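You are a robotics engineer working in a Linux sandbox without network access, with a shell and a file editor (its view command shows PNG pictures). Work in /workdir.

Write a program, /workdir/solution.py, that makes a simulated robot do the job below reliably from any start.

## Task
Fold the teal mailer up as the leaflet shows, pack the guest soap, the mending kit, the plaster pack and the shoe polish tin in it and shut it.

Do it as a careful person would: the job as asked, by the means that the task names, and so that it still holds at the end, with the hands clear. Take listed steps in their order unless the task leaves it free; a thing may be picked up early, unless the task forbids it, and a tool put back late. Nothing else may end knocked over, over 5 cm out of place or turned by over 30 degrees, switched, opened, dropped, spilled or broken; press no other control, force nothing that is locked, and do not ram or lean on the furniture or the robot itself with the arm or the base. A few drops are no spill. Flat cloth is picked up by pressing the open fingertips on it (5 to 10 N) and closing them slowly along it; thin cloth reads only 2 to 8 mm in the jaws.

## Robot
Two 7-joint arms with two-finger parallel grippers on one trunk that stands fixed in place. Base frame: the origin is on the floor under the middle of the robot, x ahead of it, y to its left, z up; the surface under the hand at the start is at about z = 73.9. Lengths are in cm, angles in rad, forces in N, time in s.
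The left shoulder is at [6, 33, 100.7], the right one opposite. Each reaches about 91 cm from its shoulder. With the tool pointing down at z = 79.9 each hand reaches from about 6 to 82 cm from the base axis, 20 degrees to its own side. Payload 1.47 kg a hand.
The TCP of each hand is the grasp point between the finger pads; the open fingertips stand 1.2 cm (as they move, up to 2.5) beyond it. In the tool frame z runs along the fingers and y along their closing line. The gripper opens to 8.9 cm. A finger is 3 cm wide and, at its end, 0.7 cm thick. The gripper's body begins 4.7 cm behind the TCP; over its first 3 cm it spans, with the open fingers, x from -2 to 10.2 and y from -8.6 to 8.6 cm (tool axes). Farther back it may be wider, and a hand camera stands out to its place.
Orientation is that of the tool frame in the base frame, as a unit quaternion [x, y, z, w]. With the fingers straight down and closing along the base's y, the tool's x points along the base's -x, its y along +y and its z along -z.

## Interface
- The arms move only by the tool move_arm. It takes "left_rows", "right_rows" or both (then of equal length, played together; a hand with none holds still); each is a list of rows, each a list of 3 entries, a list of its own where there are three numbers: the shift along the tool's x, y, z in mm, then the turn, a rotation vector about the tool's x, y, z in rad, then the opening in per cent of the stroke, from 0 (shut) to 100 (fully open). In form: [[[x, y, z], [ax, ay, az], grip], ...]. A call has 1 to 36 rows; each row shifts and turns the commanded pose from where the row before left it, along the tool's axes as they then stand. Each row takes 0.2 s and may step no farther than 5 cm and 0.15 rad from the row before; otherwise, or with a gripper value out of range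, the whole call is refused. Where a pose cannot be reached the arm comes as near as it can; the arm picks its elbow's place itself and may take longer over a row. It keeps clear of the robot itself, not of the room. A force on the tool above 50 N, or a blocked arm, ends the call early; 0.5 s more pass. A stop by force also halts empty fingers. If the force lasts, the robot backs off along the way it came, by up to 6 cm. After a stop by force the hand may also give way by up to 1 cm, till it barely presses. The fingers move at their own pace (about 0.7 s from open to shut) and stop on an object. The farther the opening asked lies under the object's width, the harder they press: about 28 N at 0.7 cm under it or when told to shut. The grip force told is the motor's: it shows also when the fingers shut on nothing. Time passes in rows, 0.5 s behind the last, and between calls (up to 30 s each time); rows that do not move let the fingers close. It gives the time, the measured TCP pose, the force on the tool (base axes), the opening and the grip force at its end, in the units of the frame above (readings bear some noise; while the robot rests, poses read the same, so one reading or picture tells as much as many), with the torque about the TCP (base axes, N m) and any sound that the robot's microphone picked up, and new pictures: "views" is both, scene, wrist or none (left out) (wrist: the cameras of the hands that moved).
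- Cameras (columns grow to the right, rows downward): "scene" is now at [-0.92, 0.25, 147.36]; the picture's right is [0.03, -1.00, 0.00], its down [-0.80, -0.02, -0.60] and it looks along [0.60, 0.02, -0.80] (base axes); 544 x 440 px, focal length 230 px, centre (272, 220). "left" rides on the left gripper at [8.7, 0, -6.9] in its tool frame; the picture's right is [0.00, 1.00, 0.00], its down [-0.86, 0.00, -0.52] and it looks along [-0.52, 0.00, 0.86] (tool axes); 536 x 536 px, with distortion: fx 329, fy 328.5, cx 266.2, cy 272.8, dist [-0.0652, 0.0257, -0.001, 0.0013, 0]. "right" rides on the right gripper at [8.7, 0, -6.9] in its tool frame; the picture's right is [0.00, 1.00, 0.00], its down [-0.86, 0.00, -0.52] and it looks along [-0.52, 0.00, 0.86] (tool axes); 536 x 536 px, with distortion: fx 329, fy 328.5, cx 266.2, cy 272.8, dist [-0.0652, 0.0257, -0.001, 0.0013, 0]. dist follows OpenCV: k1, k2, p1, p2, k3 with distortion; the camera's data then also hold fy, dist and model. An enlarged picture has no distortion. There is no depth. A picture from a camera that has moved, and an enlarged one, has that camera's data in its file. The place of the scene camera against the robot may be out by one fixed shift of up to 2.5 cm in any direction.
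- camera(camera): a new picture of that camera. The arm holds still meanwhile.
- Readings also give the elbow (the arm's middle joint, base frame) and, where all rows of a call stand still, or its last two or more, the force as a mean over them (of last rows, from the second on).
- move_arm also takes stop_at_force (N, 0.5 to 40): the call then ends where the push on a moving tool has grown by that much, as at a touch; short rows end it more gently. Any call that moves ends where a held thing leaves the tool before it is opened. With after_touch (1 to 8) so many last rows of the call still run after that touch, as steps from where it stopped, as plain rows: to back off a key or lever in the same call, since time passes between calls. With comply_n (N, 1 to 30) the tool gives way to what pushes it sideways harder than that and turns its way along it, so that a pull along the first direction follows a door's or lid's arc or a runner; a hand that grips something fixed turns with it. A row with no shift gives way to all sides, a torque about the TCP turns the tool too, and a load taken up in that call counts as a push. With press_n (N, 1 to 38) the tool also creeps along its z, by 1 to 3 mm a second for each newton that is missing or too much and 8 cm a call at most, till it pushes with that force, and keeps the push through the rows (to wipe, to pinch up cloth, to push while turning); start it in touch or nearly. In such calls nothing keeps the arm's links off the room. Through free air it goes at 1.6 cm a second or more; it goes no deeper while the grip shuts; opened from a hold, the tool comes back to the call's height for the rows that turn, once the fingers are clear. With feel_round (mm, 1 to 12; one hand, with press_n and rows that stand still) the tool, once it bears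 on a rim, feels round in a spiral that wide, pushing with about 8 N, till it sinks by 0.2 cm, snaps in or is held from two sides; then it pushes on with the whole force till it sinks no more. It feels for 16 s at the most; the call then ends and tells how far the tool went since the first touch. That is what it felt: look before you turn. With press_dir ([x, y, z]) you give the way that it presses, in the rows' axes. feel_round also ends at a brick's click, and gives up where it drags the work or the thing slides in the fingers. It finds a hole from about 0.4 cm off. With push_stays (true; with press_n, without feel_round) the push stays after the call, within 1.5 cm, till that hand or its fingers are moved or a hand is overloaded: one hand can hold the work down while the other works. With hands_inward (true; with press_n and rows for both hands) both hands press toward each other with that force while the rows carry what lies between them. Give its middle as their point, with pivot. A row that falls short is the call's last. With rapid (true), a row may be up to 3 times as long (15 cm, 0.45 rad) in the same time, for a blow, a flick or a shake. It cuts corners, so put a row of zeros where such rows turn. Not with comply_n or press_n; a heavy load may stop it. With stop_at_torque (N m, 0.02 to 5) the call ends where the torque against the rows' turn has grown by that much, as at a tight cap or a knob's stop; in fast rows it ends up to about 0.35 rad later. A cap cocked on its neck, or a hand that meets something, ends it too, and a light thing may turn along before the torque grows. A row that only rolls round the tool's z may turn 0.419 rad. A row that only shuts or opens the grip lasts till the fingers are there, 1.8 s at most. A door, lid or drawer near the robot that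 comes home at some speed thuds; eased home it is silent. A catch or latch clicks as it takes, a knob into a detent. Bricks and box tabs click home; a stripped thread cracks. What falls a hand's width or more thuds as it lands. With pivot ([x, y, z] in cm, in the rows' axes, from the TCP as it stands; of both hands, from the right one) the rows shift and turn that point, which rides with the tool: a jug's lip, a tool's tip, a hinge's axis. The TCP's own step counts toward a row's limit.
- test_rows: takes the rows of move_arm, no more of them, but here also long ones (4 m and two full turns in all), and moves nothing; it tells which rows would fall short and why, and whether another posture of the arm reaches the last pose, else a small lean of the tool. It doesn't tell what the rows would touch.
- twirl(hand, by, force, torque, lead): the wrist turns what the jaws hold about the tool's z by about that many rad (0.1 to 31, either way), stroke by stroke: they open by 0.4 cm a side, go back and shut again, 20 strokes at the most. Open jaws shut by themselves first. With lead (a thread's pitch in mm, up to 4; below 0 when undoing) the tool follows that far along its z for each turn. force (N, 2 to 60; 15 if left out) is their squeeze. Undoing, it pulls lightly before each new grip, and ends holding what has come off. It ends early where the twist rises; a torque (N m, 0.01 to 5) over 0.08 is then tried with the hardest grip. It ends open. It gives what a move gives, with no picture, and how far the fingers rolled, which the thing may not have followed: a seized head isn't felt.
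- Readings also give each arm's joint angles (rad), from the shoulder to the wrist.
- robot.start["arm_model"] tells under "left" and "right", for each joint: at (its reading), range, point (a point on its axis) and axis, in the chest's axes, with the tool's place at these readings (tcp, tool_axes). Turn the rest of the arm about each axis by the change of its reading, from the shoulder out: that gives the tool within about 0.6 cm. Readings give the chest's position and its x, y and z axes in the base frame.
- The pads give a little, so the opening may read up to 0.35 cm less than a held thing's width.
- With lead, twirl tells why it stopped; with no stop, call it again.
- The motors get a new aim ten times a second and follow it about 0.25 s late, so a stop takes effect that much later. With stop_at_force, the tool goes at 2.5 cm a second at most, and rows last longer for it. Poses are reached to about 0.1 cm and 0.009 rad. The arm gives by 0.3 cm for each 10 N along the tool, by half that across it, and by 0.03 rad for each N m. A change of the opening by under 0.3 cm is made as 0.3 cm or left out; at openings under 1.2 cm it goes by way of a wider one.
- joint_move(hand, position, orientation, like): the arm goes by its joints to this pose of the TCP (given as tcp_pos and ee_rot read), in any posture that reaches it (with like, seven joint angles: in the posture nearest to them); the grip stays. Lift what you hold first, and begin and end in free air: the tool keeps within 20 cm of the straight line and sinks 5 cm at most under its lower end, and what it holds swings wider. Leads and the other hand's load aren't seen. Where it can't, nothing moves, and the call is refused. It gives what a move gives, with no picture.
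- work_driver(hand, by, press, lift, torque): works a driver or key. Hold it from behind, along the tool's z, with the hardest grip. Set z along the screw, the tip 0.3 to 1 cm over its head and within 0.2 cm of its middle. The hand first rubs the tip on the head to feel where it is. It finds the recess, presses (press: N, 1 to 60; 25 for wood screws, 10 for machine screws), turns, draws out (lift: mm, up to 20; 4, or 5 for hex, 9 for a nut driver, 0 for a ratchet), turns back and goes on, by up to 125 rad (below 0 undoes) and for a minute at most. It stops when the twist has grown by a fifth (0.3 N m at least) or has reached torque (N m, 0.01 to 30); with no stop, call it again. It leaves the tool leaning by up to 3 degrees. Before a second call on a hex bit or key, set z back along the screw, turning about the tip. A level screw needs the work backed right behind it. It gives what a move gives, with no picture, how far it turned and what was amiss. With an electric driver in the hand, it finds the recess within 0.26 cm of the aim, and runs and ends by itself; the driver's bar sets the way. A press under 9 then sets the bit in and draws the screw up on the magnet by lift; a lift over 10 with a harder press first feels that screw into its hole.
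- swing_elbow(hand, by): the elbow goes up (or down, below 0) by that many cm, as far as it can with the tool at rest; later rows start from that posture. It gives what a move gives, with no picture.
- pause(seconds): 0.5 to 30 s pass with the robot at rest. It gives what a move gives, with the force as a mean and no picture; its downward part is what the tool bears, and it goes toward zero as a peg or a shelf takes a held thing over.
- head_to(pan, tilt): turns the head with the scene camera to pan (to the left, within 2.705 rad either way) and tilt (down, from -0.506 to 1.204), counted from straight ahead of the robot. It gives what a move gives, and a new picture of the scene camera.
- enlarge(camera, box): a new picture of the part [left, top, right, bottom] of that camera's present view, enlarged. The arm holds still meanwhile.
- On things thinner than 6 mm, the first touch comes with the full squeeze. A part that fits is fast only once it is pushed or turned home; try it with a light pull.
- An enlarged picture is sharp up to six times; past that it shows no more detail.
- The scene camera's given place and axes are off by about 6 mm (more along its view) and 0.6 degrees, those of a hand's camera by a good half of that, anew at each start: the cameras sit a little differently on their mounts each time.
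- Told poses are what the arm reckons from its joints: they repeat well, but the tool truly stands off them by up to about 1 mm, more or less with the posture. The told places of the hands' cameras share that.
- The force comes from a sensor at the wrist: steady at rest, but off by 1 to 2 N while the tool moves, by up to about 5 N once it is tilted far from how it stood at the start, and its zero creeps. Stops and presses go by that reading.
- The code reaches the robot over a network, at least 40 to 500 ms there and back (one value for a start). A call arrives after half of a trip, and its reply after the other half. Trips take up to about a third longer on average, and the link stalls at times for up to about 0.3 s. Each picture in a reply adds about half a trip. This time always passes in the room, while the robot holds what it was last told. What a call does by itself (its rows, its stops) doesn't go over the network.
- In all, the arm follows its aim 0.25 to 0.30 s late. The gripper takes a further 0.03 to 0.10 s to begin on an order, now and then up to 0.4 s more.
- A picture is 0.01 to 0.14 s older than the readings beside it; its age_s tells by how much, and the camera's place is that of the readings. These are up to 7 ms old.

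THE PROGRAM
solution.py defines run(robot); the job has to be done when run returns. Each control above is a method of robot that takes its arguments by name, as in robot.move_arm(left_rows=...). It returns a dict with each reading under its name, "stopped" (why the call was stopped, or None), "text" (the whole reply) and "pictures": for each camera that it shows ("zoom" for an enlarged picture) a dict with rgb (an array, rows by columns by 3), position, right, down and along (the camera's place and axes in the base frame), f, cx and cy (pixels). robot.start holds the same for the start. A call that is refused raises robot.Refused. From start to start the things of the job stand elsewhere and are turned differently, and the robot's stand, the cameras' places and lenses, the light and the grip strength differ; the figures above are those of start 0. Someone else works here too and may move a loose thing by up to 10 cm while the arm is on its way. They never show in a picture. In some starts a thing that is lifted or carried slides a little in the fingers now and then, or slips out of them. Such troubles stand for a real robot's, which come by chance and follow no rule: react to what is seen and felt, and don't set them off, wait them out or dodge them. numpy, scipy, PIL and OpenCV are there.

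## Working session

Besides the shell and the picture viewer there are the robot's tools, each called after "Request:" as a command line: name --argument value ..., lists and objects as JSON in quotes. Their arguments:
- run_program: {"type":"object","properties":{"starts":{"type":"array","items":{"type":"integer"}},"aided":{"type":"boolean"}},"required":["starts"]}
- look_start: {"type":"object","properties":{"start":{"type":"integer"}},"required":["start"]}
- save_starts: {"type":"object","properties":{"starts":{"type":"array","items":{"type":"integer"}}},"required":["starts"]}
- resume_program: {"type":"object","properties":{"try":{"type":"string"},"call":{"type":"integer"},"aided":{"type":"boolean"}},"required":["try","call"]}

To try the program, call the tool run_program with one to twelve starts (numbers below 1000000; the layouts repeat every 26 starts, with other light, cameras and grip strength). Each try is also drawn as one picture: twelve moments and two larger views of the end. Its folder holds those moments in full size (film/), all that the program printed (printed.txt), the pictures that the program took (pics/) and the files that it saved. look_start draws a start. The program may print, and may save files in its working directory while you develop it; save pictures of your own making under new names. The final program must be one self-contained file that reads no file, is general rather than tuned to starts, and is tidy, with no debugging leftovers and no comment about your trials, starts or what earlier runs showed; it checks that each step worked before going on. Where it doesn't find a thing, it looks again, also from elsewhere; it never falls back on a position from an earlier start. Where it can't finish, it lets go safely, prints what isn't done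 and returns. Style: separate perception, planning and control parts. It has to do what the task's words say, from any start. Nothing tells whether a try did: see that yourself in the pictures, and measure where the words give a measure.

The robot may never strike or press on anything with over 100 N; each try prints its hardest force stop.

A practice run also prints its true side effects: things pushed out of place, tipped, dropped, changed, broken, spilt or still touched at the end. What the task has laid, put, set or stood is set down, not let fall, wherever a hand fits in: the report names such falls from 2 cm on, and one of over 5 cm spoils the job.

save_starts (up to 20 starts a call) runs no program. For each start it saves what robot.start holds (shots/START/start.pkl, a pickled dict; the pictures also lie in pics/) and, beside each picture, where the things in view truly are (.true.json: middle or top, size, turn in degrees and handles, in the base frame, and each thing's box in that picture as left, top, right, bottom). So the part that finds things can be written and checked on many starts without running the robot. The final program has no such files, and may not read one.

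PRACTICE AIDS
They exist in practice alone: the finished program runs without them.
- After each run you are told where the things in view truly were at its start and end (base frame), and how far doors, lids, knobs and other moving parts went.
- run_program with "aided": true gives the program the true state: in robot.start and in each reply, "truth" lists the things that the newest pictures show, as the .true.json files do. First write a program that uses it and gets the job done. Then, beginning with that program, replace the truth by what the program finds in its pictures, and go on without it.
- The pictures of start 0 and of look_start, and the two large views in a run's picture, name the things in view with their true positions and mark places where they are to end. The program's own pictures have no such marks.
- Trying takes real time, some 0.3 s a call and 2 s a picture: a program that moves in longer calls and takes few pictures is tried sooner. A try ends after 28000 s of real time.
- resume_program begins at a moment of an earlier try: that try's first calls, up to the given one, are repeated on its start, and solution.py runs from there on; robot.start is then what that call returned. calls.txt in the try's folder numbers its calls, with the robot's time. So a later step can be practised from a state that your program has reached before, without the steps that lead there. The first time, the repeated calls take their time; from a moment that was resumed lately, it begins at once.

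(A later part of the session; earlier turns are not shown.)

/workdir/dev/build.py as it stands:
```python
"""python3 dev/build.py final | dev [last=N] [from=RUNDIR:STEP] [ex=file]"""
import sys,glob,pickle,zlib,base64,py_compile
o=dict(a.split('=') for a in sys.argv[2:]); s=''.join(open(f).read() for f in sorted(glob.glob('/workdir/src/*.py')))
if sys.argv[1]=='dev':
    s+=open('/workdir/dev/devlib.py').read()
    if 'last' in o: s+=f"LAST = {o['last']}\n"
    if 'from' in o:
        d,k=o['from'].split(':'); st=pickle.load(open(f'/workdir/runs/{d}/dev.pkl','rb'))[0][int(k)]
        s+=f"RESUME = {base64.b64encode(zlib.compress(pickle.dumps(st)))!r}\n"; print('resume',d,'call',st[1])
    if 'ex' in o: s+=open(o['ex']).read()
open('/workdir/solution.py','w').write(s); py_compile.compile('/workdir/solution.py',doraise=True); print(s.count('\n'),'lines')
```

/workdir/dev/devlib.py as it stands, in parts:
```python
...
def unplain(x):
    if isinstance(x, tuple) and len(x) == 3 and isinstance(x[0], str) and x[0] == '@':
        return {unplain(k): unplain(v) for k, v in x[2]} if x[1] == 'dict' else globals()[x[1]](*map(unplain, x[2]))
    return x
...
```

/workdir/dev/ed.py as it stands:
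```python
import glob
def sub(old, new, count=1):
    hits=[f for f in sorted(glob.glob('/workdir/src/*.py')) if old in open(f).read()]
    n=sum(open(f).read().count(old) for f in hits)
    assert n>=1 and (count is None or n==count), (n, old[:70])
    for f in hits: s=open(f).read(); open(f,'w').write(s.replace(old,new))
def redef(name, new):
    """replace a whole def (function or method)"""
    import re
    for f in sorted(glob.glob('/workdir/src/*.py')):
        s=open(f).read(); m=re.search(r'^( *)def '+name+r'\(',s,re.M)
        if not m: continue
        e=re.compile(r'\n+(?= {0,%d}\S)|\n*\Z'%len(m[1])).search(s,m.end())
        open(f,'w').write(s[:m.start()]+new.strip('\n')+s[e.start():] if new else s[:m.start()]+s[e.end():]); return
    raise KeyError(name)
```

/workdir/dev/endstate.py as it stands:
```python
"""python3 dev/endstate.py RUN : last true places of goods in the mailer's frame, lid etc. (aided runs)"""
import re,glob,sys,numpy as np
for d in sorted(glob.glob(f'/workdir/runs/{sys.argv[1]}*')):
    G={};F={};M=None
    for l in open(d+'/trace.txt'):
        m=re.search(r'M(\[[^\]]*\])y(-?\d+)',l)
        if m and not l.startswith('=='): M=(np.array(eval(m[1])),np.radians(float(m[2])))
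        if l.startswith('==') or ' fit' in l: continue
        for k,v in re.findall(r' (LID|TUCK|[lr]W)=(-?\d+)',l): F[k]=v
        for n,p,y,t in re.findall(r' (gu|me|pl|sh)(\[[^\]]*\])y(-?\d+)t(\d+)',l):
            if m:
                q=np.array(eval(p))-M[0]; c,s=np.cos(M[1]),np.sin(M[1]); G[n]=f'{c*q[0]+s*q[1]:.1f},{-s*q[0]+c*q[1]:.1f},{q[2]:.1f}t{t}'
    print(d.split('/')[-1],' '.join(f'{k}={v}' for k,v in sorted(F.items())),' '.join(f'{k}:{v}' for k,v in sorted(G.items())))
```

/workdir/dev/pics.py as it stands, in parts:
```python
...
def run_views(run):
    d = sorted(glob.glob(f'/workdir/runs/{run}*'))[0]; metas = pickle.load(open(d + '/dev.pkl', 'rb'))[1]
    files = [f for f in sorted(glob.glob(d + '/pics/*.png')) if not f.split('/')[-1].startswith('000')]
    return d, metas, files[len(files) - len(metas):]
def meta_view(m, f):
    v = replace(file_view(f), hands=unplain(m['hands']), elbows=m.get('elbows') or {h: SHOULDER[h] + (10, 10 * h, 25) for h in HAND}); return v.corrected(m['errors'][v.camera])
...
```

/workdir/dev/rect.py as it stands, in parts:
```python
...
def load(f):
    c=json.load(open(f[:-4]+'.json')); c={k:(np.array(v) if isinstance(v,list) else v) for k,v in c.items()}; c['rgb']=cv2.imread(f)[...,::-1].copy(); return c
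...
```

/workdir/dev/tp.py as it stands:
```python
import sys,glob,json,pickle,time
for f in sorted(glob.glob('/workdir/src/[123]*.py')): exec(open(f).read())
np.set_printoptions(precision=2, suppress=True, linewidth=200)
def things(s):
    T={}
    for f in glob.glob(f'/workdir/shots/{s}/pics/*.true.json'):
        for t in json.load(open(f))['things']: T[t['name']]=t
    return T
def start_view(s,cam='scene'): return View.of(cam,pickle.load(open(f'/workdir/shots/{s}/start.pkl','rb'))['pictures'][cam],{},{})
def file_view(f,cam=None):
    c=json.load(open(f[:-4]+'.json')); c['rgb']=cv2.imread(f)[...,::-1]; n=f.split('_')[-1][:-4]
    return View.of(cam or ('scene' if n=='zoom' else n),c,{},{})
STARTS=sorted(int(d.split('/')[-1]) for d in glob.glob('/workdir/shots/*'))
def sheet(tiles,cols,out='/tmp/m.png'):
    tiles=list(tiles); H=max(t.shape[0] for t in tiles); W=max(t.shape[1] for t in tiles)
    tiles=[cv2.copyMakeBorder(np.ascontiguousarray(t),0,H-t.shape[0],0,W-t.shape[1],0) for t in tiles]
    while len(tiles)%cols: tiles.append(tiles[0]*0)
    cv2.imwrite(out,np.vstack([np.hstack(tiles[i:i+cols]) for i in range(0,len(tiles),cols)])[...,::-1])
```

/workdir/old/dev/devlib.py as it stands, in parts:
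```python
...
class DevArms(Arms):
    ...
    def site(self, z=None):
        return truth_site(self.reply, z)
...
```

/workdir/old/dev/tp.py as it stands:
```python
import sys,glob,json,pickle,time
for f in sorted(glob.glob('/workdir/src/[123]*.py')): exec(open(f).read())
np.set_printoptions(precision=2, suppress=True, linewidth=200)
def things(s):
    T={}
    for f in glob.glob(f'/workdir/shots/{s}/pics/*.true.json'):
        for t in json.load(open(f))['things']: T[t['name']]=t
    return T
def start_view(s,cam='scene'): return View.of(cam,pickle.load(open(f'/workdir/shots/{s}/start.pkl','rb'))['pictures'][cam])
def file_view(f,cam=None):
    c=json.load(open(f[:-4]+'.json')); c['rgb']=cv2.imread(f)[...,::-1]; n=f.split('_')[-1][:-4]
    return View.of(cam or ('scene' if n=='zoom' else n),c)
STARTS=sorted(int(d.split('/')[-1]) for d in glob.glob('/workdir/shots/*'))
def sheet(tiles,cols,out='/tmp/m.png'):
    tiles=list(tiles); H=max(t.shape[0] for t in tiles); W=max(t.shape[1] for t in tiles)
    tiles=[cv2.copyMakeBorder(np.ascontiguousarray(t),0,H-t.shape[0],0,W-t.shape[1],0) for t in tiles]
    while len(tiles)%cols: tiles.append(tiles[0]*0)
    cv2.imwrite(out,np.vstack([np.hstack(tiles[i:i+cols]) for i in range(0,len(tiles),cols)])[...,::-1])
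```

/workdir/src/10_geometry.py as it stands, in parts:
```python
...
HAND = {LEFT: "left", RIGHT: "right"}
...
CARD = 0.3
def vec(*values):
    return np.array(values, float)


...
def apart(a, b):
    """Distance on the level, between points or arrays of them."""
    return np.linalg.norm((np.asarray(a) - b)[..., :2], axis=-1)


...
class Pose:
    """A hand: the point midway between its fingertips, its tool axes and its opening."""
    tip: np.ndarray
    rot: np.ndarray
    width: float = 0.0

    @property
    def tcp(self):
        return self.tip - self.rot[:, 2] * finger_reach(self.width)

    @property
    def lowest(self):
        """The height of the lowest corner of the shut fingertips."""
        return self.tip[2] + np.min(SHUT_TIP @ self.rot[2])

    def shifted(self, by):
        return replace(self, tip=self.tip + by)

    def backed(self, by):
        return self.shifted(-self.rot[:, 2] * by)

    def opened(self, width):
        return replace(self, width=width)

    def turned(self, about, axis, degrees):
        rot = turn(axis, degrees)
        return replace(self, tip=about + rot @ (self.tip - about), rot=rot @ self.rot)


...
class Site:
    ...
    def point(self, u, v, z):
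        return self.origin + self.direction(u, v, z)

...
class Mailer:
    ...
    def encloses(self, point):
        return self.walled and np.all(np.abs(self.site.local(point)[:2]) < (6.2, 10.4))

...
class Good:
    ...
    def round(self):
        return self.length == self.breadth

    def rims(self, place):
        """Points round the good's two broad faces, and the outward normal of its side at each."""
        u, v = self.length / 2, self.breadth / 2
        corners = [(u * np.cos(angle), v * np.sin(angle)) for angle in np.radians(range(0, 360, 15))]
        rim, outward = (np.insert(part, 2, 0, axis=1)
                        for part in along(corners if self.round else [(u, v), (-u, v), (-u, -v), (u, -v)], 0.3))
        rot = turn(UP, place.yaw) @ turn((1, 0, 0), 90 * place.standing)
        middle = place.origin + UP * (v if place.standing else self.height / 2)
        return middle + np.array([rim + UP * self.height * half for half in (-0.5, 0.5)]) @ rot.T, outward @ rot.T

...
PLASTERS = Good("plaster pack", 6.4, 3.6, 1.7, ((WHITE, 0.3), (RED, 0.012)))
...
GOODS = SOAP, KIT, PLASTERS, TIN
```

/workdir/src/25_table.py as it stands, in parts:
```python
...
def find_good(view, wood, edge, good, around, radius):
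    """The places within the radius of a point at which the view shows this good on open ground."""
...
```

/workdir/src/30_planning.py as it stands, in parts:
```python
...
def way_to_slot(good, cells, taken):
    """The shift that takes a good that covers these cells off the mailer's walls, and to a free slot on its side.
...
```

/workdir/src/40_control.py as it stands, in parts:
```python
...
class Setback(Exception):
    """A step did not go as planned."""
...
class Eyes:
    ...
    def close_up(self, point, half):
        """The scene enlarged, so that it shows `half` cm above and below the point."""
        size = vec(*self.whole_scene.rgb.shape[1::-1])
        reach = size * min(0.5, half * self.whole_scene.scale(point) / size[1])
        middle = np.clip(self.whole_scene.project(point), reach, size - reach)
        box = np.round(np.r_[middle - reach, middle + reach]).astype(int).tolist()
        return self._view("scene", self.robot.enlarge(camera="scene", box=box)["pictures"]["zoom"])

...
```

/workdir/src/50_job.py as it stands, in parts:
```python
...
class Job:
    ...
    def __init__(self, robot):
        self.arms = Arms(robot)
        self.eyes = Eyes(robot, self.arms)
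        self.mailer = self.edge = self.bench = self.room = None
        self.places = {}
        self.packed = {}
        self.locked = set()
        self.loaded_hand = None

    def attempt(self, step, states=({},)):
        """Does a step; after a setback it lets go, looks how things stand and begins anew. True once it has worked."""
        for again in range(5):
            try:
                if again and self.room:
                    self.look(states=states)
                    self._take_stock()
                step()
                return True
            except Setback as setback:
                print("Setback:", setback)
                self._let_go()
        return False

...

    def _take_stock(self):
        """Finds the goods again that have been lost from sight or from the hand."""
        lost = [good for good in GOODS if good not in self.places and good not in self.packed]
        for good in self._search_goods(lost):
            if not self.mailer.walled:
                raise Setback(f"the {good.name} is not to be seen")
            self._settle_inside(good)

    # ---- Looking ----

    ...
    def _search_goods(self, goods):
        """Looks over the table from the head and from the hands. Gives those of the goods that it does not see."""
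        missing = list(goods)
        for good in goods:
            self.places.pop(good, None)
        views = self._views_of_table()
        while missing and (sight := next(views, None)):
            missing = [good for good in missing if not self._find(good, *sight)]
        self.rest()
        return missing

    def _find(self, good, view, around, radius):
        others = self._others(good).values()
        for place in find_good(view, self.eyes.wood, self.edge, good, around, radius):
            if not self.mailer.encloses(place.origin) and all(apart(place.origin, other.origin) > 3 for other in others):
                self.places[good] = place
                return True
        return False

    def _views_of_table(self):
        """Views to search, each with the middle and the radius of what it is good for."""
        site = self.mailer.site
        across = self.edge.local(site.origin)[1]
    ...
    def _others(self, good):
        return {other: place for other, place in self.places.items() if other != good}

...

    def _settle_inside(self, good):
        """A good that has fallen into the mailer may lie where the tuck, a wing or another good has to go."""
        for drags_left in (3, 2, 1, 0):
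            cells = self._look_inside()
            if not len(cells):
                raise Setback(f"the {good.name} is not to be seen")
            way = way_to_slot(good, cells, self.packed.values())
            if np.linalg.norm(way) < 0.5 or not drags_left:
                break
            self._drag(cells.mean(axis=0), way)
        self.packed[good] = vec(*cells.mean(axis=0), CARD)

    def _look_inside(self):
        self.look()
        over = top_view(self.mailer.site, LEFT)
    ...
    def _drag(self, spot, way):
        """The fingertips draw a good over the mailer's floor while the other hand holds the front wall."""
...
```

```bash
cd /workdir; python3 dev/endstate.py 058; python3 dev/t_inbox2.py 058; dev/t 058_start92 '9' | head -40
```

```text
058_start85 LID=92 TUCK=88 lW=92 rW=92 gu:3.0,4.3,1.1t0 me:-1.9,4.1,1.0t0 pl:2.7,-4.1,1.0t0 sh:-2.4,-5.0,1.0t0
058_start86 LID=92 TUCK=88 lW=91 rW=91 gu:2.7,4.1,1.1t0 me:-2.3,3.9,1.0t0 pl:-2.1,-4.2,1.0t0 sh:2.9,-4.4,1.0t0
058_start88 LID=92 TUCK=88 lW=92 rW=91 gu:-1.9,4.2,1.1t180 me:2.9,3.8,1.0t0 pl:2.8,-4.0,1.0t0 sh:-1.6,-4.4,1.0t180
058_start90 LID=92 TUCK=88 lW=90 rW=90 gu:2.6,4.3,1.1t0 me:-2.4,4.2,1.0t180 pl:-2.4,-4.1,1.0t180 sh:2.6,-4.3,1.0t0
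058_start92 LID=-14 TUCK=57 lW=91 rW=91 gu:2.5,4.3,1.0t0 me:-2.2,4.1,1.0t180 pl:-3.2,-10.7,9.9t14 sh:14.3,-29.0,0.7t0
85 300 mend [-3.08  5.19  1.12] [-4.9  2. ] [-1.1  8.3] [ 0.9 -1.1]
85 321 mend [-2.27  4.19  1.12] [-4.8  1. ] [0.3 7.4] [ 0.2 -0.1]
85 373 shoe [-2.78 -6.17  1.12] [-4.9 -8.2] [ 0.2 -3.8] [0.3 1.5]
85 394 shoe [-2.74 -5.4   1.12] [-4.9 -7.5] [ 0.1 -3. ] [0.3 0.7]
85 413 shoe [-2.7  -4.78  1.12] [-4.9 -6.9] [ 0.2 -2.4] [0.3 0.1]
86 309 mend [-3.17  2.82  1.11] [-4.9 -0.3] [0.  6.1] [0.3 1.2]
86 328 mend [-2.87  3.67  1.11] [-4.9  0.7] [-0.   7.1] [0.3 0.2]
86 369 plas [-2.05 -3.41  1.11] [-3.9 -6.4] [0.2 0.2] [-0.6 -0.9]
86 388 plas [-2.54 -4.26  1.11] [-4.3 -7.3] [-0.3 -0.6] [-0.1 -0.1]
88 278 gues [-3.42  1.71  1.21] [-4.9 -1.1] [-1.5  4.8] [1.2 2.6]
88 297 gues [-2.31  4.1   1.21] [-4.9  1.2] [-0.2  7.3] [0.3 0.1]
88 367 shoe [-1.92 -4.51  1.11] [-4.1 -6.5] [ 0.4 -2.1] [-0.2 -0.2]
90 301 mend [-2.75  7.17  3.52] [-4.8  6.2] [0.2 8.5] [ 0.2 -3.5]
90 321 mend [-2.14  3.69  1.22] [-4.1  0.6] [-0.  7.] [-0.2  0.3]
90 340 mend [-2.66  3.95  1.22] [-4.9  0.9] [-0.1  7.3] [ 0.3 -0. ]
90 381 plas [-3.07 -2.34  1.22] [-4.9 -5.5] [-1.   0.6] [ 0.6 -1.3]
90 401 plas [-2.39 -3.46  1.22] [-4.3 -6.6] [-0.3  0.6] [-0.1 -0.8]
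90 421 plas [-2.67 -4.13  1.22] [-4.9 -7.3] [-0.6 -0.7] [ 0.3 -0. ]
271  _reach_for:668 lw7.96 M[52.5,-0.1,74.2]y0t0 B=90 LID=-14 TUCK=57 lW=91 
273  _pick:679 lw7.96 M[52.5,-0.1,74.2]y0t0 B=90 LID=-14 TUCK=57 lW=91 rW=91 
274  _pick:680 lw7.96 M[52.5,-0.1,74.2]y0t0 B=90 LID=-14 TUCK=57 lW=91 rW=91 
275  _pick:681 lw5.61 M[52.5,-0.1,74.2]y0t0 B=90 LID=-14 TUCK=57 lW=91 rW=91 
276 1 m0.92 d0.1,0.2,0  0.1s
277  pack:921 lw5.61 M[52.5,-0.1,74.2]y0t0 B=90 LID=-14 TUCK=57 lW=91 rW=91 left hand OOR: row 9 (row 9: the arm is stre
278  pack:921 lw5.61 M[52.5,-0.1,74.2]y0t0 B=90 LID=-14 TUCK=57 lW=91 rW=91 left hand OOR: row 1 (row 1: the arm is stre
279  _let_go:386 lw5.61 M[52.5,-0.1,74.2]y0t0 B=90 LID=-14 TUCK=57 lW=91 rW=91 stopped in row 12 (left hand): TOUCH; the
280  _release:695 lw6.80 M[52.5,-0.1,74.2]y0t0 B=90 LID=-14 TUCK=57 lW=91 rW=91 
281  _release:698 lw6.80 M[52.5,-0.1,74.2]y0t0 B=90 LID=-14 TUCK=57 lW=91 rW=91 left hand OOR: row 1 (row 1: the arm is s
282  rest:539 M[52.5,-0.1,74.2]y0t0 lW=91 rIN=86 rTOP=93 rW=91 
283  rest:543 M[52.5,-0.1,74.2]y0t0 lW=91 rIN=86 rTOP=93 rW=91 
284 1 m0.92 d0.1,0.2,-0  0.1s
286  _reach_for:668 lw8.03 M[52.5,-0.1,74.2]y0t0 B=90 LID=-14 TUCK=57 lW=91 rW=91 
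288  _pick:679 lF2,0,0w8.03 M[52.5,-0.1,74.2]y0t0 B=90 LID=-14 TUCK=57 lW=91 rW=91 
289  _pick:680 lw8.03 M[52.5,-0.1,74.2]y0t0 B=90 LID=-14 TUCK=57 lW=91 rW=91 
290  _pick:681 lw5.61 M[52.5,-0.1,74.2]y0t0 B=90 LID=-14 TUCK=57 lW=91 rW=91 
291 1 m0.92 d0.1,0.2,-0  0.1s
292  pack:921 lw5.61 M[52.5,-0.1,74.2]y0t0 B=90 F=90 LID=-14 TUCK=57 lW=91 rW=91 
293  pack:921 lw5.61 M[52.5,-0.1,74.2]y0t0 B=90 F=90 LID=-14 TUCK=57 lW=91 rTOP=93 rW=91 
294  _set_down:689 lw5.61 M[52.5,-0.1,74.2]y0t0 B=90 F=90 LID=-14 lW=91 rIN=86 rTOP=93 
295  _release:695 lw6.31 M[52.5,-0.1,74.2]y0t0 B=90 F=90 LID=-14 lW=91 rIN=86 rTOP=93 
296  _release:698 lw6.31 M[52.5,-0.1,74.2]y0t0 B=90 F=90 LID=-14 TUCK=57 lW=91 rW=91 
297  pack:928 lw5.63 M[52.5,-0.1,74.2]y0t0 B=90 F=90 LID=-14 TUCK=57 lW=91 rW=91 
298  _withdraw:547 lw5.61 M[52.5,-0.1,74.2]y0t0 B=90 F=90 LID=-14 TUCK=57 lW=91 rW=91 
299  rest:539 M[52.5,-0.1,74.2]y0t0 lW=91 rIN=86 rTOP=93 rW=91 
300  rest:543 M[52.5,-0.1,74.2]y0t0 lW=91 rIN=86 rTOP=93 rW=91 Traceback (most recent call last):
  File "/workdir/dev/t_inbox2.py", line 7, in <module>
    v=meta_view(m,f); tm=truth_mailer(m); site=unplain(m['mailer']).site; pl=Plan(site.point(0,0,2),10,.1); g=GOODS[m['step']-9]
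                         ~~~~~~~~~~~~^^^
  File "<string>", line 12, in truth_mailer
  File "/workdir/dev/devlib.py", line 23, in truth_site
    return Site(vec(m['centre'][0], m['centre'][1], m['foot_top_z'][0] if z is None else z), wrap(m['yaw'] + 90))
                    ~^^^^^^^^^^
TypeError: 'NoneType' object is not subscriptable
```

View /tmp/m.png

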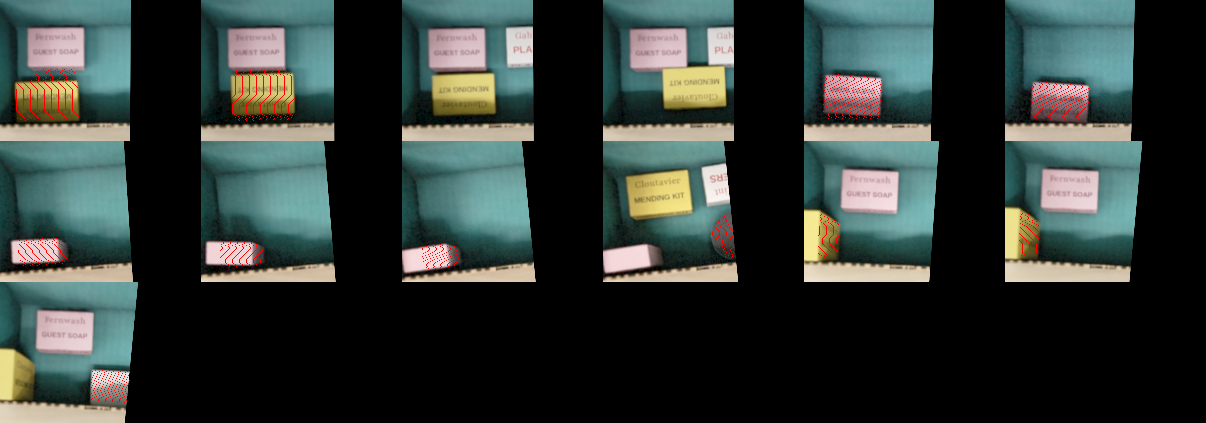

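View /workdir/runs/058_start92/film.png

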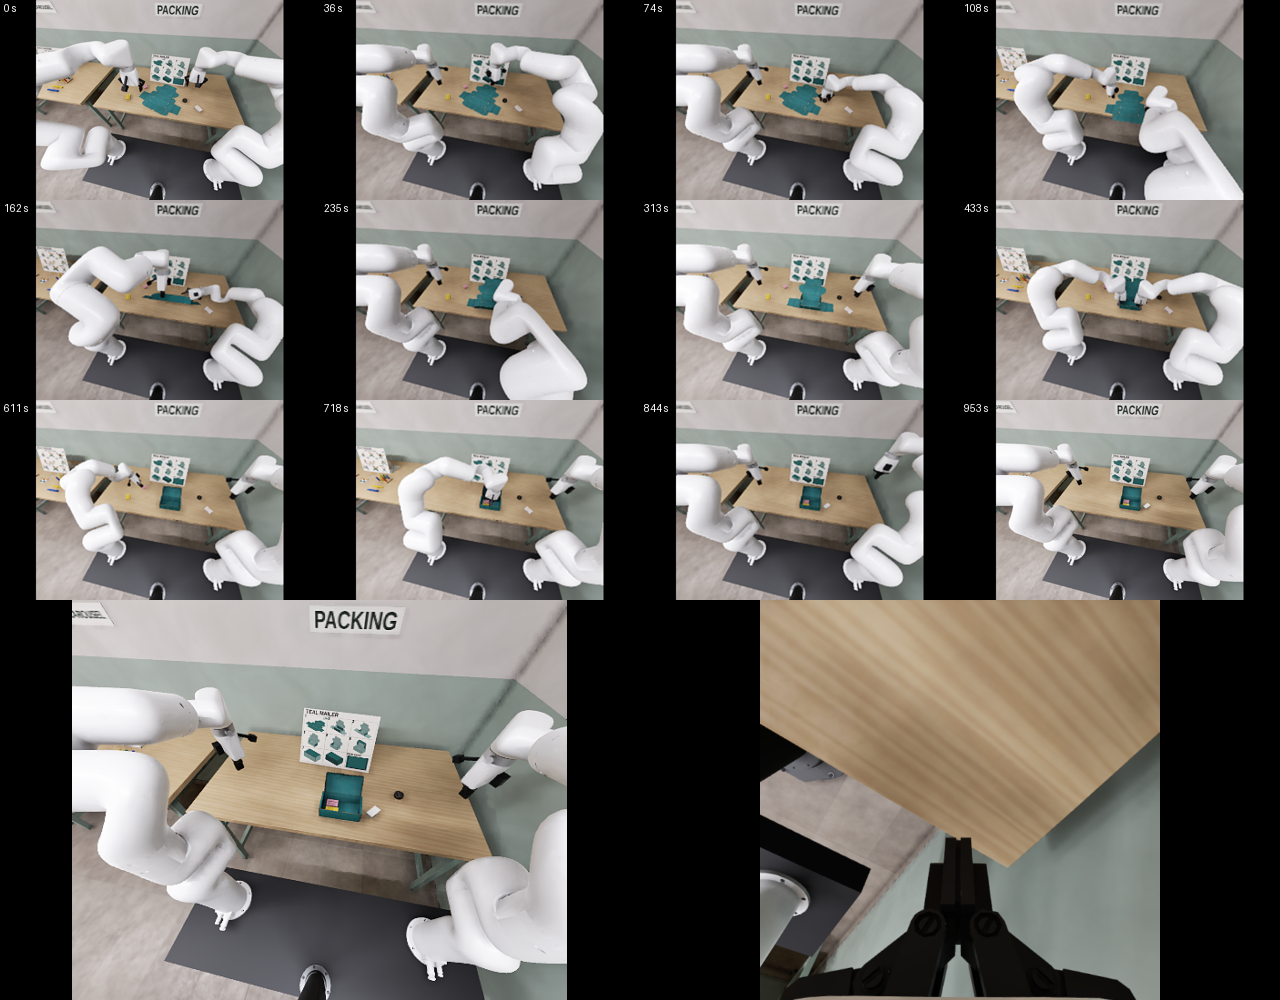

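```bash
cd /workdir && dev/t 058_start92 '11' | sed -n '8,60p' | cut -c1-150; ls runs/058_start92/pics | tail -12
```

```text
347  _release:695 rw8.84  
348  _release:698 rw8.84  
349  _withdraw:547 rw8.84  
350 s11 swin rest:539 rw8.84  
351  rest:539  
352  rest:543  
353 1 m0.92 [52.6  0.1]y0  0.1s
357  _views_of_table:491  
359  _views_of_table:491  
361  _views_of_table:491  
363  _views_of_table:491  
365  _views_of_table:491  
367  _views_of_table:491  
369  _views_of_table:491  
371  _views_of_table:491  
373  rest:539  
374 1 m0.93 [52.7  0.1]y0  0.1s
375  _look_inside:947  
377  _withdraw:547  
378  rest:539  
379 1 m0.93 [52.7  0.1]y0  0.1s
383  _views_of_table:491  
385  _views_of_table:491  
387  _views_of_table:491  
389  _views_of_table:491  
391  _views_of_table:491 lF1,-1,2w0.00  
393  _views_of_table:491  
395  _views_of_table:491  
397  _views_of_table:491  
399  rest:539  
400 1 m0.92 [52.7  0.1]y0  0.1s
401  _look_inside:947  
403  _withdraw:547  
404  rest:539  
405 1 m0.92 [52.7  0.1]y0  0.1s
409  _views_of_table:491  
411  _views_of_table:491  
413  _views_of_table:491  
415  _views_of_table:491  
417  _views_of_table:491  
419  _views_of_table:491  
421  _views_of_table:491  
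423  _views_of_table:491  
425  rest:539  
426 1 m0.92 [52.7  0.1]y0  0.1s
427  _look_inside:947  
429  _withdraw:547  
430  rest:539  
431 1 m0.93 [52.7  0.1]y0  0.1s
435  _views_of_table:491  
437  _views_of_table:491  
439  _views_of_table:491  
441  _views_of_table:491  
493_left.json
493_left.png
495_right.json
495_right.png
498_left.json
498_left.png
500_right.json
500_right.png
502_zoom.json
502_zoom.png
504_left.json
504_left.png
```

```bash
cd /workdir && cp -r src /tmp/src_bak7 && python3 - <<'E'
exec(open('dev/ed.py').read())
sub('''    def rims(self, place):
        """Points round the good's''','''    @property
    def underside(self):
        """The good as it looks without its print."""
        return replace(self, colours=(self.colours[0], *((colour, 0.0) for colour, _ in self.colours[1:])))

    def rims(self, place):
        """Points round the good's''')
sub('''        self.locked = set()
''','''        self.unseen = set()
        self.locked = set()
''')
redef('_take_stock','''
    def _take_stock(self):
        """Finds the goods again that have been lost from sight or from the hand."""
        lost = [good for good in GOODS if good not in self.places and good not in self.packed]
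        for good in self._search_goods(lost):
            if not (self.mailer.walled and self._settle_inside(good)):
                self.unseen.add(good)
                raise Setback(f"the {good.name} is not to be seen")
''')
redef('_find','''
    def _find(self, good, view, around, radius):
        """A good that a whole search has missed may have fallen on its face."""
        others, looks = self._others(good).values(), good.underside if good in self.unseen else good
        for place in find_good(view, self.eyes.wood, self.edge, looks, around, radius):
            alone = all(apart(place.origin, other.origin) > 3 for other in others)
            if alone and not self.mailer.encloses(place.origin):
                self.places[good] = place
                return True
        return False
''')
redef('_settle_inside','''
    def _settle_inside(self, good):
        """Draws a good that has fallen into the mailer out of the way of tuck, wings and goods. False if none has."""
        for drags_left in (3, 2, 1, 0):
            cells = self._look_inside()
            if not len(cells):
                return False
            way = way_to_slot(good, cells, self.packed.values())
            if np.linalg.norm(way) < 0.5 or not drags_left:
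                break
            self._drag(cells.mean(axis=0), way)
        self.packed[good] = vec(*cells.mean(axis=0), CARD)
        return True
''')
E
cat dev/pics.py | head -40; sed -n 1,200p dev/devlib.py | grep -n "wood\|edge" | head
```

```text
"""exec: run_views(run) -> list of (meta, View) for the program's pictures"""
exec(open('/workdir/dev/tp.py').read())
for f in sorted(glob.glob('/workdir/src/[4-6]*.py')) + ['/workdir/dev/devlib.py']: exec(compile(open(f).read(), f, 'exec'))
np.set_printoptions(precision=2, suppress=True, linewidth=200)
def run_views(run):
    d = sorted(glob.glob(f'/workdir/runs/{run}*'))[0]; metas = pickle.load(open(d + '/dev.pkl', 'rb'))[1]
    files = [f for f in sorted(glob.glob(d + '/pics/*.png')) if not f.split('/')[-1].startswith('000')]
    return d, metas, files[len(files) - len(metas):]
def meta_view(m, f):
    v = replace(file_view(f), hands=unplain(m['hands']), elbows=m.get('elbows') or {h: SHOULDER[h] + (10, 10 * h, 25) for h in HAND}); return v.corrected(m['errors'][v.camera])
def truth_mailer(m):
    est = unplain(m['mailer']); return Mailer(truth_site(m, est.site.origin[2]), {**est.folds, **m['known']})
def overlay(v, mailer, col=(255, 0, 0), im=None):
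    im = v.rgb.copy() if im is None else im
    for f in mailer.faces(v.position): cv2.polylines(im, [np.int32(np.round(v.project(f) * 16))], True, col, 1, cv2.LINE_AA, 4)
    return im
def show(run, calls, cols=3, size=480, over=True):
    d, metas, files = run_views(run); tiles = []
    for m, f in zip(metas, files):
        if m['call'] in calls:
            v = meta_view(m, f); im = overlay(v, truth_mailer(m) if m['truth'] else unplain(m['mailer'])) if over else v.rgb.copy()
            if over: k = v.hidden(); im[k] = im[k] * 0.8 + np.uint8([50, 50, 0])
            s = size / max(im.shape[:2]); im = cv2.resize(im, None, fx=s, fy=s, interpolation=cv2.INTER_AREA); cv2.putText(im, str(m['call']), (3, 14), 0, .5, (255, 0, 0)); tiles.append(im)
    sheet(tiles, cols)
52:                s.pics.append(dict(call=s.n, step=s.step, where=where, camera='scene' if cam == 'zoom' else cam, hands=plain({h: j.arms.measured(h) for h in HAND}), elbows={h: j.arms.elbow(h) for h in HAND}, errors=dict(j.eyes.errors), wood=dict(j.eyes.wood), mailer=plain(j.mailer), truth=r.get('truth'), known=dict(s.known)))
56:    return plain({'job': {k: v for k, v in vars(job).items() if k not in ('arms', 'eyes')}, 'eyes': {'errors': job.eyes.errors, 'wood': job.eyes.wood}})
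```

```bash
cd /workdir && cat > dev/t_under.py <<'E'
exec(open('/workdir/dev/pics.py').read())
d,metas,files=run_views('058_start92')
st=pickle.load(open(d+'/dev.pkl','rb'))[0][11]; edge=unplain(st[0])['job']['edge'] if isinstance(st[0],dict) else [unplain(x)['job']['edge'] for x in st if isinstance(x,dict) and 'job' in x][0]
n=0
for m,f in zip(metas,files):
    if m['step']==11 and 353<m['call']<373:
        v=meta_view(m,f); site=unplain(m['mailer']).site
        ar=site.origin if n==0 else vec(*(v.position+v.axes[2]*(site.origin[2]-v.position[2])/v.axes[2][2])); n+=1
        print(m['call'],v.camera,[(p.origin[:2].round(1),round(p.yaw),p.standing) for p in find_good(v,m['wood'],edge,PLASTERS.underside,ar,36 if n==1 else 42)])
E
python3 dev/t_under.py
```

```text
Traceback (most recent call last):
  File "/workdir/dev/t_under.py", line 3, in <module>
    st=pickle.load(open(d+'/dev.pkl','rb'))[0][11]; edge=unplain(st[0])['job']['edge'] if isinstance(st[0],dict) else [unplain(x)['job']['edge'] for x in st if isinstance(x,dict) and 'job' in x][0]
                                                                                                                      ~~~~~~~~~~~~~~~~~~~~~~~~~~~~~~~~~~~~~~~~~~~~~~~~~~~~~~~~~~~~~~~~~~~~~~~~~~~~^^^
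IndexError: list index out of range
```

```bash
cd /workdir && sed -n 54,90p dev/devlib.py | cut -c1-220
```

```text
        return call
def job_state(job):
    return plain({'job': {k: v for k, v in vars(job).items() if k not in ('arms', 'eyes')}, 'eyes': {'errors': job.eyes.errors, 'wood': job.eyes.wood}})
RESUME = None; LAST = 99; AFTER = None
def run(robot):
    global SPY
    SPY = spy = Spy(robot); job = spy.job = Job(spy); first = 0; states = {}
    if RESUME:
        first, spy.n, st = _pickle.loads(_zlib.decompress(_b64.b64decode(RESUME))); st = unplain(st)
        vars(job).update(st['job']); vars(job.eyes).update(st['eyes']); job.eyes.scene()
    try:
        for i, (name, step, *sts) in enumerate(steps_of(job)):
            if i < first: continue
            spy.step = i; states[i] = (i, spy.n, job_state(job))
            if i > LAST: break
            ok = job.attempt(step, *sts) if hasattr(job, 'attempt') else step() or True
            m = job.mailer
            if m: spy.out.write(f"== {i} {name}: {m.site.origin[:2]} y{m.site.yaw:.1f} {fold_str({k: v for k, v in m.folds.items() if v != 90 and v != 88})} | {truth_line(spy.last)}\n")
            if AFTER: AFTER(job, i)
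            if not ok: print('GAVE UP', i, name); break
        else: print('finished')
    except Setback as e: print('SETBACK', spy.step, e)
    finally: _pickle.dump((states, spy.pics), open('dev.pkl', 'wb')); spy.out.flush()
_fit_mailer = fit_mailer; SPY = None
def fit_mailer(views, guess, creases=()):
    t = _time.time(); m, match = _fit_mailer(views, guess, creases)
    if SPY and (match > 0.8 or not creases):
        t0 = truth_thing(SPY.last, 'teal mailer')
        off = f"d{m.site.origin[0] - t0['centre'][0]:.1f},{m.site.origin[1] - t0['centre'][1]:.1f},{wrap(m.site.yaw - t0['yaw'] - 90):.0f}" if t0 else f'{m.site.origin[:2]}y{m.site.yaw:.0f}'
        SPY.out.write(f"{SPY.n} s{SPY.step} fit{len(views)} m{match:.2f} {off} " + ' '.join(f"{_SHORT[c]}={m.folds[c]:.0f}({SPY.known.get(c, 0):.0f})" for c in creases) + f" {_time.time() - t:.1f}s\n")
    return m, match
```

```bash
cd /workdir && sed -i "s/; edge=unplain.*/; edge=unplain(st[2])['job']['edge']/" dev/t_under.py && python3 dev/t_under.py
```

```text
354 scene [(array([ 53.5, -15.8]), -40, False), (array([ 82.9, -12.6]), -8, True), (array([84.4,  1.9]), -42, False), (array([ 53.5, -15.8]), -40, False), (array([ 82.9, -12.6]), -8, True), (array([84.4,  1.9]), -42, False)]
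355 scene [(array([84.2,  2.1]), -42, False), (array([84.2,  2.1]), -42, False)]
356 scene [(array([ 53.5, -15.8]), -40, False), (array([ 83.4, -12.6]), -8, True), (array([84.2,  2.1]), -42, False), (array([ 53.5, -15.8]), -40, False), (array([ 83.4, -12.6]), -8, True), (array([84.2,  2.1]), -42, False)]
358 left []
360 right [(array([ 53.3, -16. ]), -40, False), (array([ 53.3, -16. ]), -40, False)]
362 left []
364 right [(array([ 53.5, -16. ]), -39, False), (array([ 53.5, -16. ]), -39, False)]
366 left []
368 right [(array([ 53.4, -15.9]), -40, False), (array([ 53.4, -15.9]), -40, False)]
370 left []
372 right [(array([ 53.4, -16. ]), -41, False), (array([ 53.4, -16. ]), -41, False)]
```

```bash
cd /workdir && python3 - <<'E'
exec(open('dev/ed.py').read())
sub("self.unseen = set()","self.overturned = set()")
redef('_take_stock','''
    def _take_stock(self):
        """Finds the goods again that have been lost from sight or from the hand."""
        lost = [good for good in GOODS if good not in self.places and good not in self.packed]
        for good in self._search_goods(lost):
            if not (self.mailer.walled and (self._settle_inside(good) or self._find_overturned(good))):
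                raise Setback(f"the {good.name} is not to be seen")
''')
redef('_find','''
    def _find(self, good, view, around, radius):
        others, looks = self._others(good).values(), good.underside if good in self.overturned else good
        for place in find_good(view, self.eyes.wood, self.edge, looks, around, radius):
            alone = all(apart(place.origin, other.origin) > 3 for other in others)
            if alone and not self.mailer.encloses(place.origin):
                self.places[good] = place
                return True
        return False

    def _find_overturned(self, good):
        """A good that has glanced off the mailer's wall may lie on its face beside it."""
        site = self.mailer.site
        view = self.eyes.close_up(site.origin, 25)
        self.overturned.add(good)
        return any(self._find(good, view, site.point(-3, 18 * side, 0), 15) for side in HAND)
''')
sub('''            self.places.pop(good, None)
''','''            self.places.pop(good, None)
            self.overturned.discard(good)
''')
E
python3 dev/build.py final; awk 'length>120{print FILENAME":"FNR": "length": "$0}' src/*.py
```

```text
2053 lines
src/10_geometry.py:186: 128:         for thick, reach, rise, length in ((1.8, min(half + 5.4, 8.8), 5.4, 3), (1.8, half + 3, 4, 2), (1.6, half + 1.4, 0, 4)):
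src/10_geometry.py:187: 129:             boxes.append(((-thick, thick), sorted((side * half * (rise == 0), side * reach)), (tip - rise - length, tip - rise)))
src/10_geometry.py:331: 126:         return np.vstack([np.vstack(rims * part + rims.mean(axis=1, keepdims=True) * (1 - part)) for part in (1.1, 0.7, 0.3)])
src/20_perception.py:73: 121:         return cv2.remap(mask.astype(np.float32), view.project(self.points()).astype(np.float32), None, cv2.INTER_LINEAR)
src/20_perception.py:149: 125:         score = np.where(near, cv2.filter2D(teal, -1, pattern, borderType=cv2.BORDER_CONSTANT), -np.inf) - 0.4 * shadow.sum()
src/20_perception.py:169: 126:         angles = {name: np.clip(guess.folds.get(name, 0) + 8 * change, -25, 110) for name, change in zip(creases, values[3:])}
src/20_perception.py:173: 129:         gaps = [outline.gaps(view, build(values)) - 0.04 * blur for (outline, view), blur in zip(outlines, values[-len(views):])]
src/25_table.py:93: 122:                 place, sharpness = fit_good(view, masks, good, Place(vec(*middle[:2], around[2]), 0.0, standing=standing))
src/25_table.py:106: 121:     if any(np.sum(mask & supposed) < share * np.sum(supposed & nearby) for mask, (_, share) in zip(masks, good.colours)):
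src/30_planning.py:36: 123:     """Where the mailer is folded: square in front of the robot if the table allows it, else as near as both arms reach."""
src/30_planning.py:53: 123:         for opposite in (((5.55, 14.05 * side), (1, 0), (0, side)), ((21.25, 8.4 * side), (0.95, 0.32 * side), (0, side))):
src/30_planning.py:153: 123:     return -168 < roll < 150 and 22 < stretch(grip.pose, grip.hand) < FULL_STRETCH and not hand_meets(grip.pose, obstacles)
src/35_folding.py:6: 134: FRONT_STATES = [{"front": wall, ("front ear", LEFT): ears, ("front ear", RIGHT): ears} for wall, ears in ((80, -15), (40, 0), (0, 0))]
src/35_folding.py:9: 121: LID_STATES = [{"lid": lid, "tuck": tuck} for lid, tuck in ((-12, 55), (-12, 0), (15, 65), (50, 60), (70, 105), (90, 90))]
src/35_folding.py:57: 121:     tilt, u, z = (np.interp(angle, span, (first, 0)) for span, first in (((0, 70), 38), ((0, 95), -6), ((15, 95), 20.2)))
src/35_folding.py:114: 125: ROLLS = ((72, 10, 3.5, 2.6), (85, 10, 6, 2.9), (100, 10, 6, 2.8), (115, 8, 4.5, 2.5), (130, 5, 3.1, 2.4), (145, 2, 2.5, 2.6))
src/35_folding.py:130: 124:     return side_roll(mailer, hand, 100, 20, 3.6, 2.6).turned(site.point(0, 9.58, 0), site.direction(hand, 0, 0), outer - 90)
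src/35_folding.py:159: 122: LID_SWING = ((-12, 62, 3.7), (-7, 75, 3.8), (0, 85), (15, 94), (28, 103), (42, 114), (52, 117), (62, 116), (71, 106, 2.7))
src/40_control.py:77: 122:             elif any(np.linalg.norm(pose.tip - self.pose[hand].tip) > 1 + pace for hand, pose in steps[done - 1].items()):
src/50_job.py:79: 121:         eyes.errors, self.mailer = calibrate(views, Mailer(Site(vec(*again.site.origin[:2], level), again.site.yaw), {}))
src/50_job.py:82: 124:         eyes.wood = {camera: wood_tone([view for view in views if view.camera == camera], middle) for camera in CAMERA_PLAY}
src/50_job.py:201: 122:                 arms.together({hand: [pose.shifted(vec(0, -11 * hand * wound[hand], 0))] for hand, pose in poses.items()})
src/50_job.py:327: 121:             if looked_from and apart(hover.tip, looked_from.tip) < 2.5 and np.trace(hover.rot @ looked_from.rot.T) > 2.6:
src/50_job.py:330: 128:             self.arms.together({hand: [beside(high, self.bench, hand, 20), high, hover], -hand: [rest_pose(-hand, self.bench)]})
src/50_job.py:397: 130:                        hand: [raised.site.on(hand).pose((10, 26, -3), (10, 40, 0)), wing_grip(raised, hand).opened(5).backed(8)]},
src/50_job.py:401: 125:         states += [Mailer(bench, {"front": 78, "back": back, "lid": lid}) for back, lid in ((115, -20), (90, -8), (72, -13))]
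src/50_job.py:467: 125:         """Squeezes the rolled wall, draws it outward as the jaws ease, so that its tabs find their slots, and presses it."""
```

```bash
cd /workdir && cat > dev/unused.py <<'E'
import ast,re,collections
s=open('/workdir/solution.py').read(); t=ast.parse(s)
names=collections.Counter(re.findall(r'\w+',s))
for n in ast.walk(t):
    if isinstance(n,(ast.FunctionDef,ast.ClassDef)) and names[n.name]<2: print('unused',n.name)
    if isinstance(n,ast.FunctionDef):
        st={x.id for x in ast.walk(n) if isinstance(x,ast.Name) and isinstance(x.ctx,ast.Store)}|{a.arg for a in n.args.args}
        ld={x.id for x in ast.walk(n) if isinstance(x,ast.Name) and isinstance(x.ctx,ast.Load)}
        if st-ld-{'_','self'}: print('unused local',n.name,st-ld-{'_','self'})
for n in t.body:
    if isinstance(n,ast.Assign):
        for x in ast.walk(n.targets[0]):
            if isinstance(x,ast.Name) and names[x.id]<2: print('unused const',x.id)
    if isinstance(n,(ast.Import,ast.ImportFrom)):
        for a in n.names:
            if names[a.asname or a.name]<2: print('unused import',a.name)
import builtins
glob_={x.id for x in ast.walk(t) if isinstance(x,ast.Name) and isinstance(x.ctx,ast.Store)}|{n.name for n in ast.walk(t) if isinstance(n,(ast.FunctionDef,ast.ClassDef))}|{a.arg for a in ast.walk(t) if isinstance(a,ast.arg)}|{(a.asname or a.name) for a in ast.walk(t) if isinstance(a,ast.alias)}|set(dir(builtins))|{h.name for h in ast.walk(t) if isinstance(h,ast.ExceptHandler)}
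print('undefined',{x.id for x in ast.walk(t) if isinstance(x,ast.Name)}-glob_)
E
python3 dev/unused.py
```

```text
undefined set()
```

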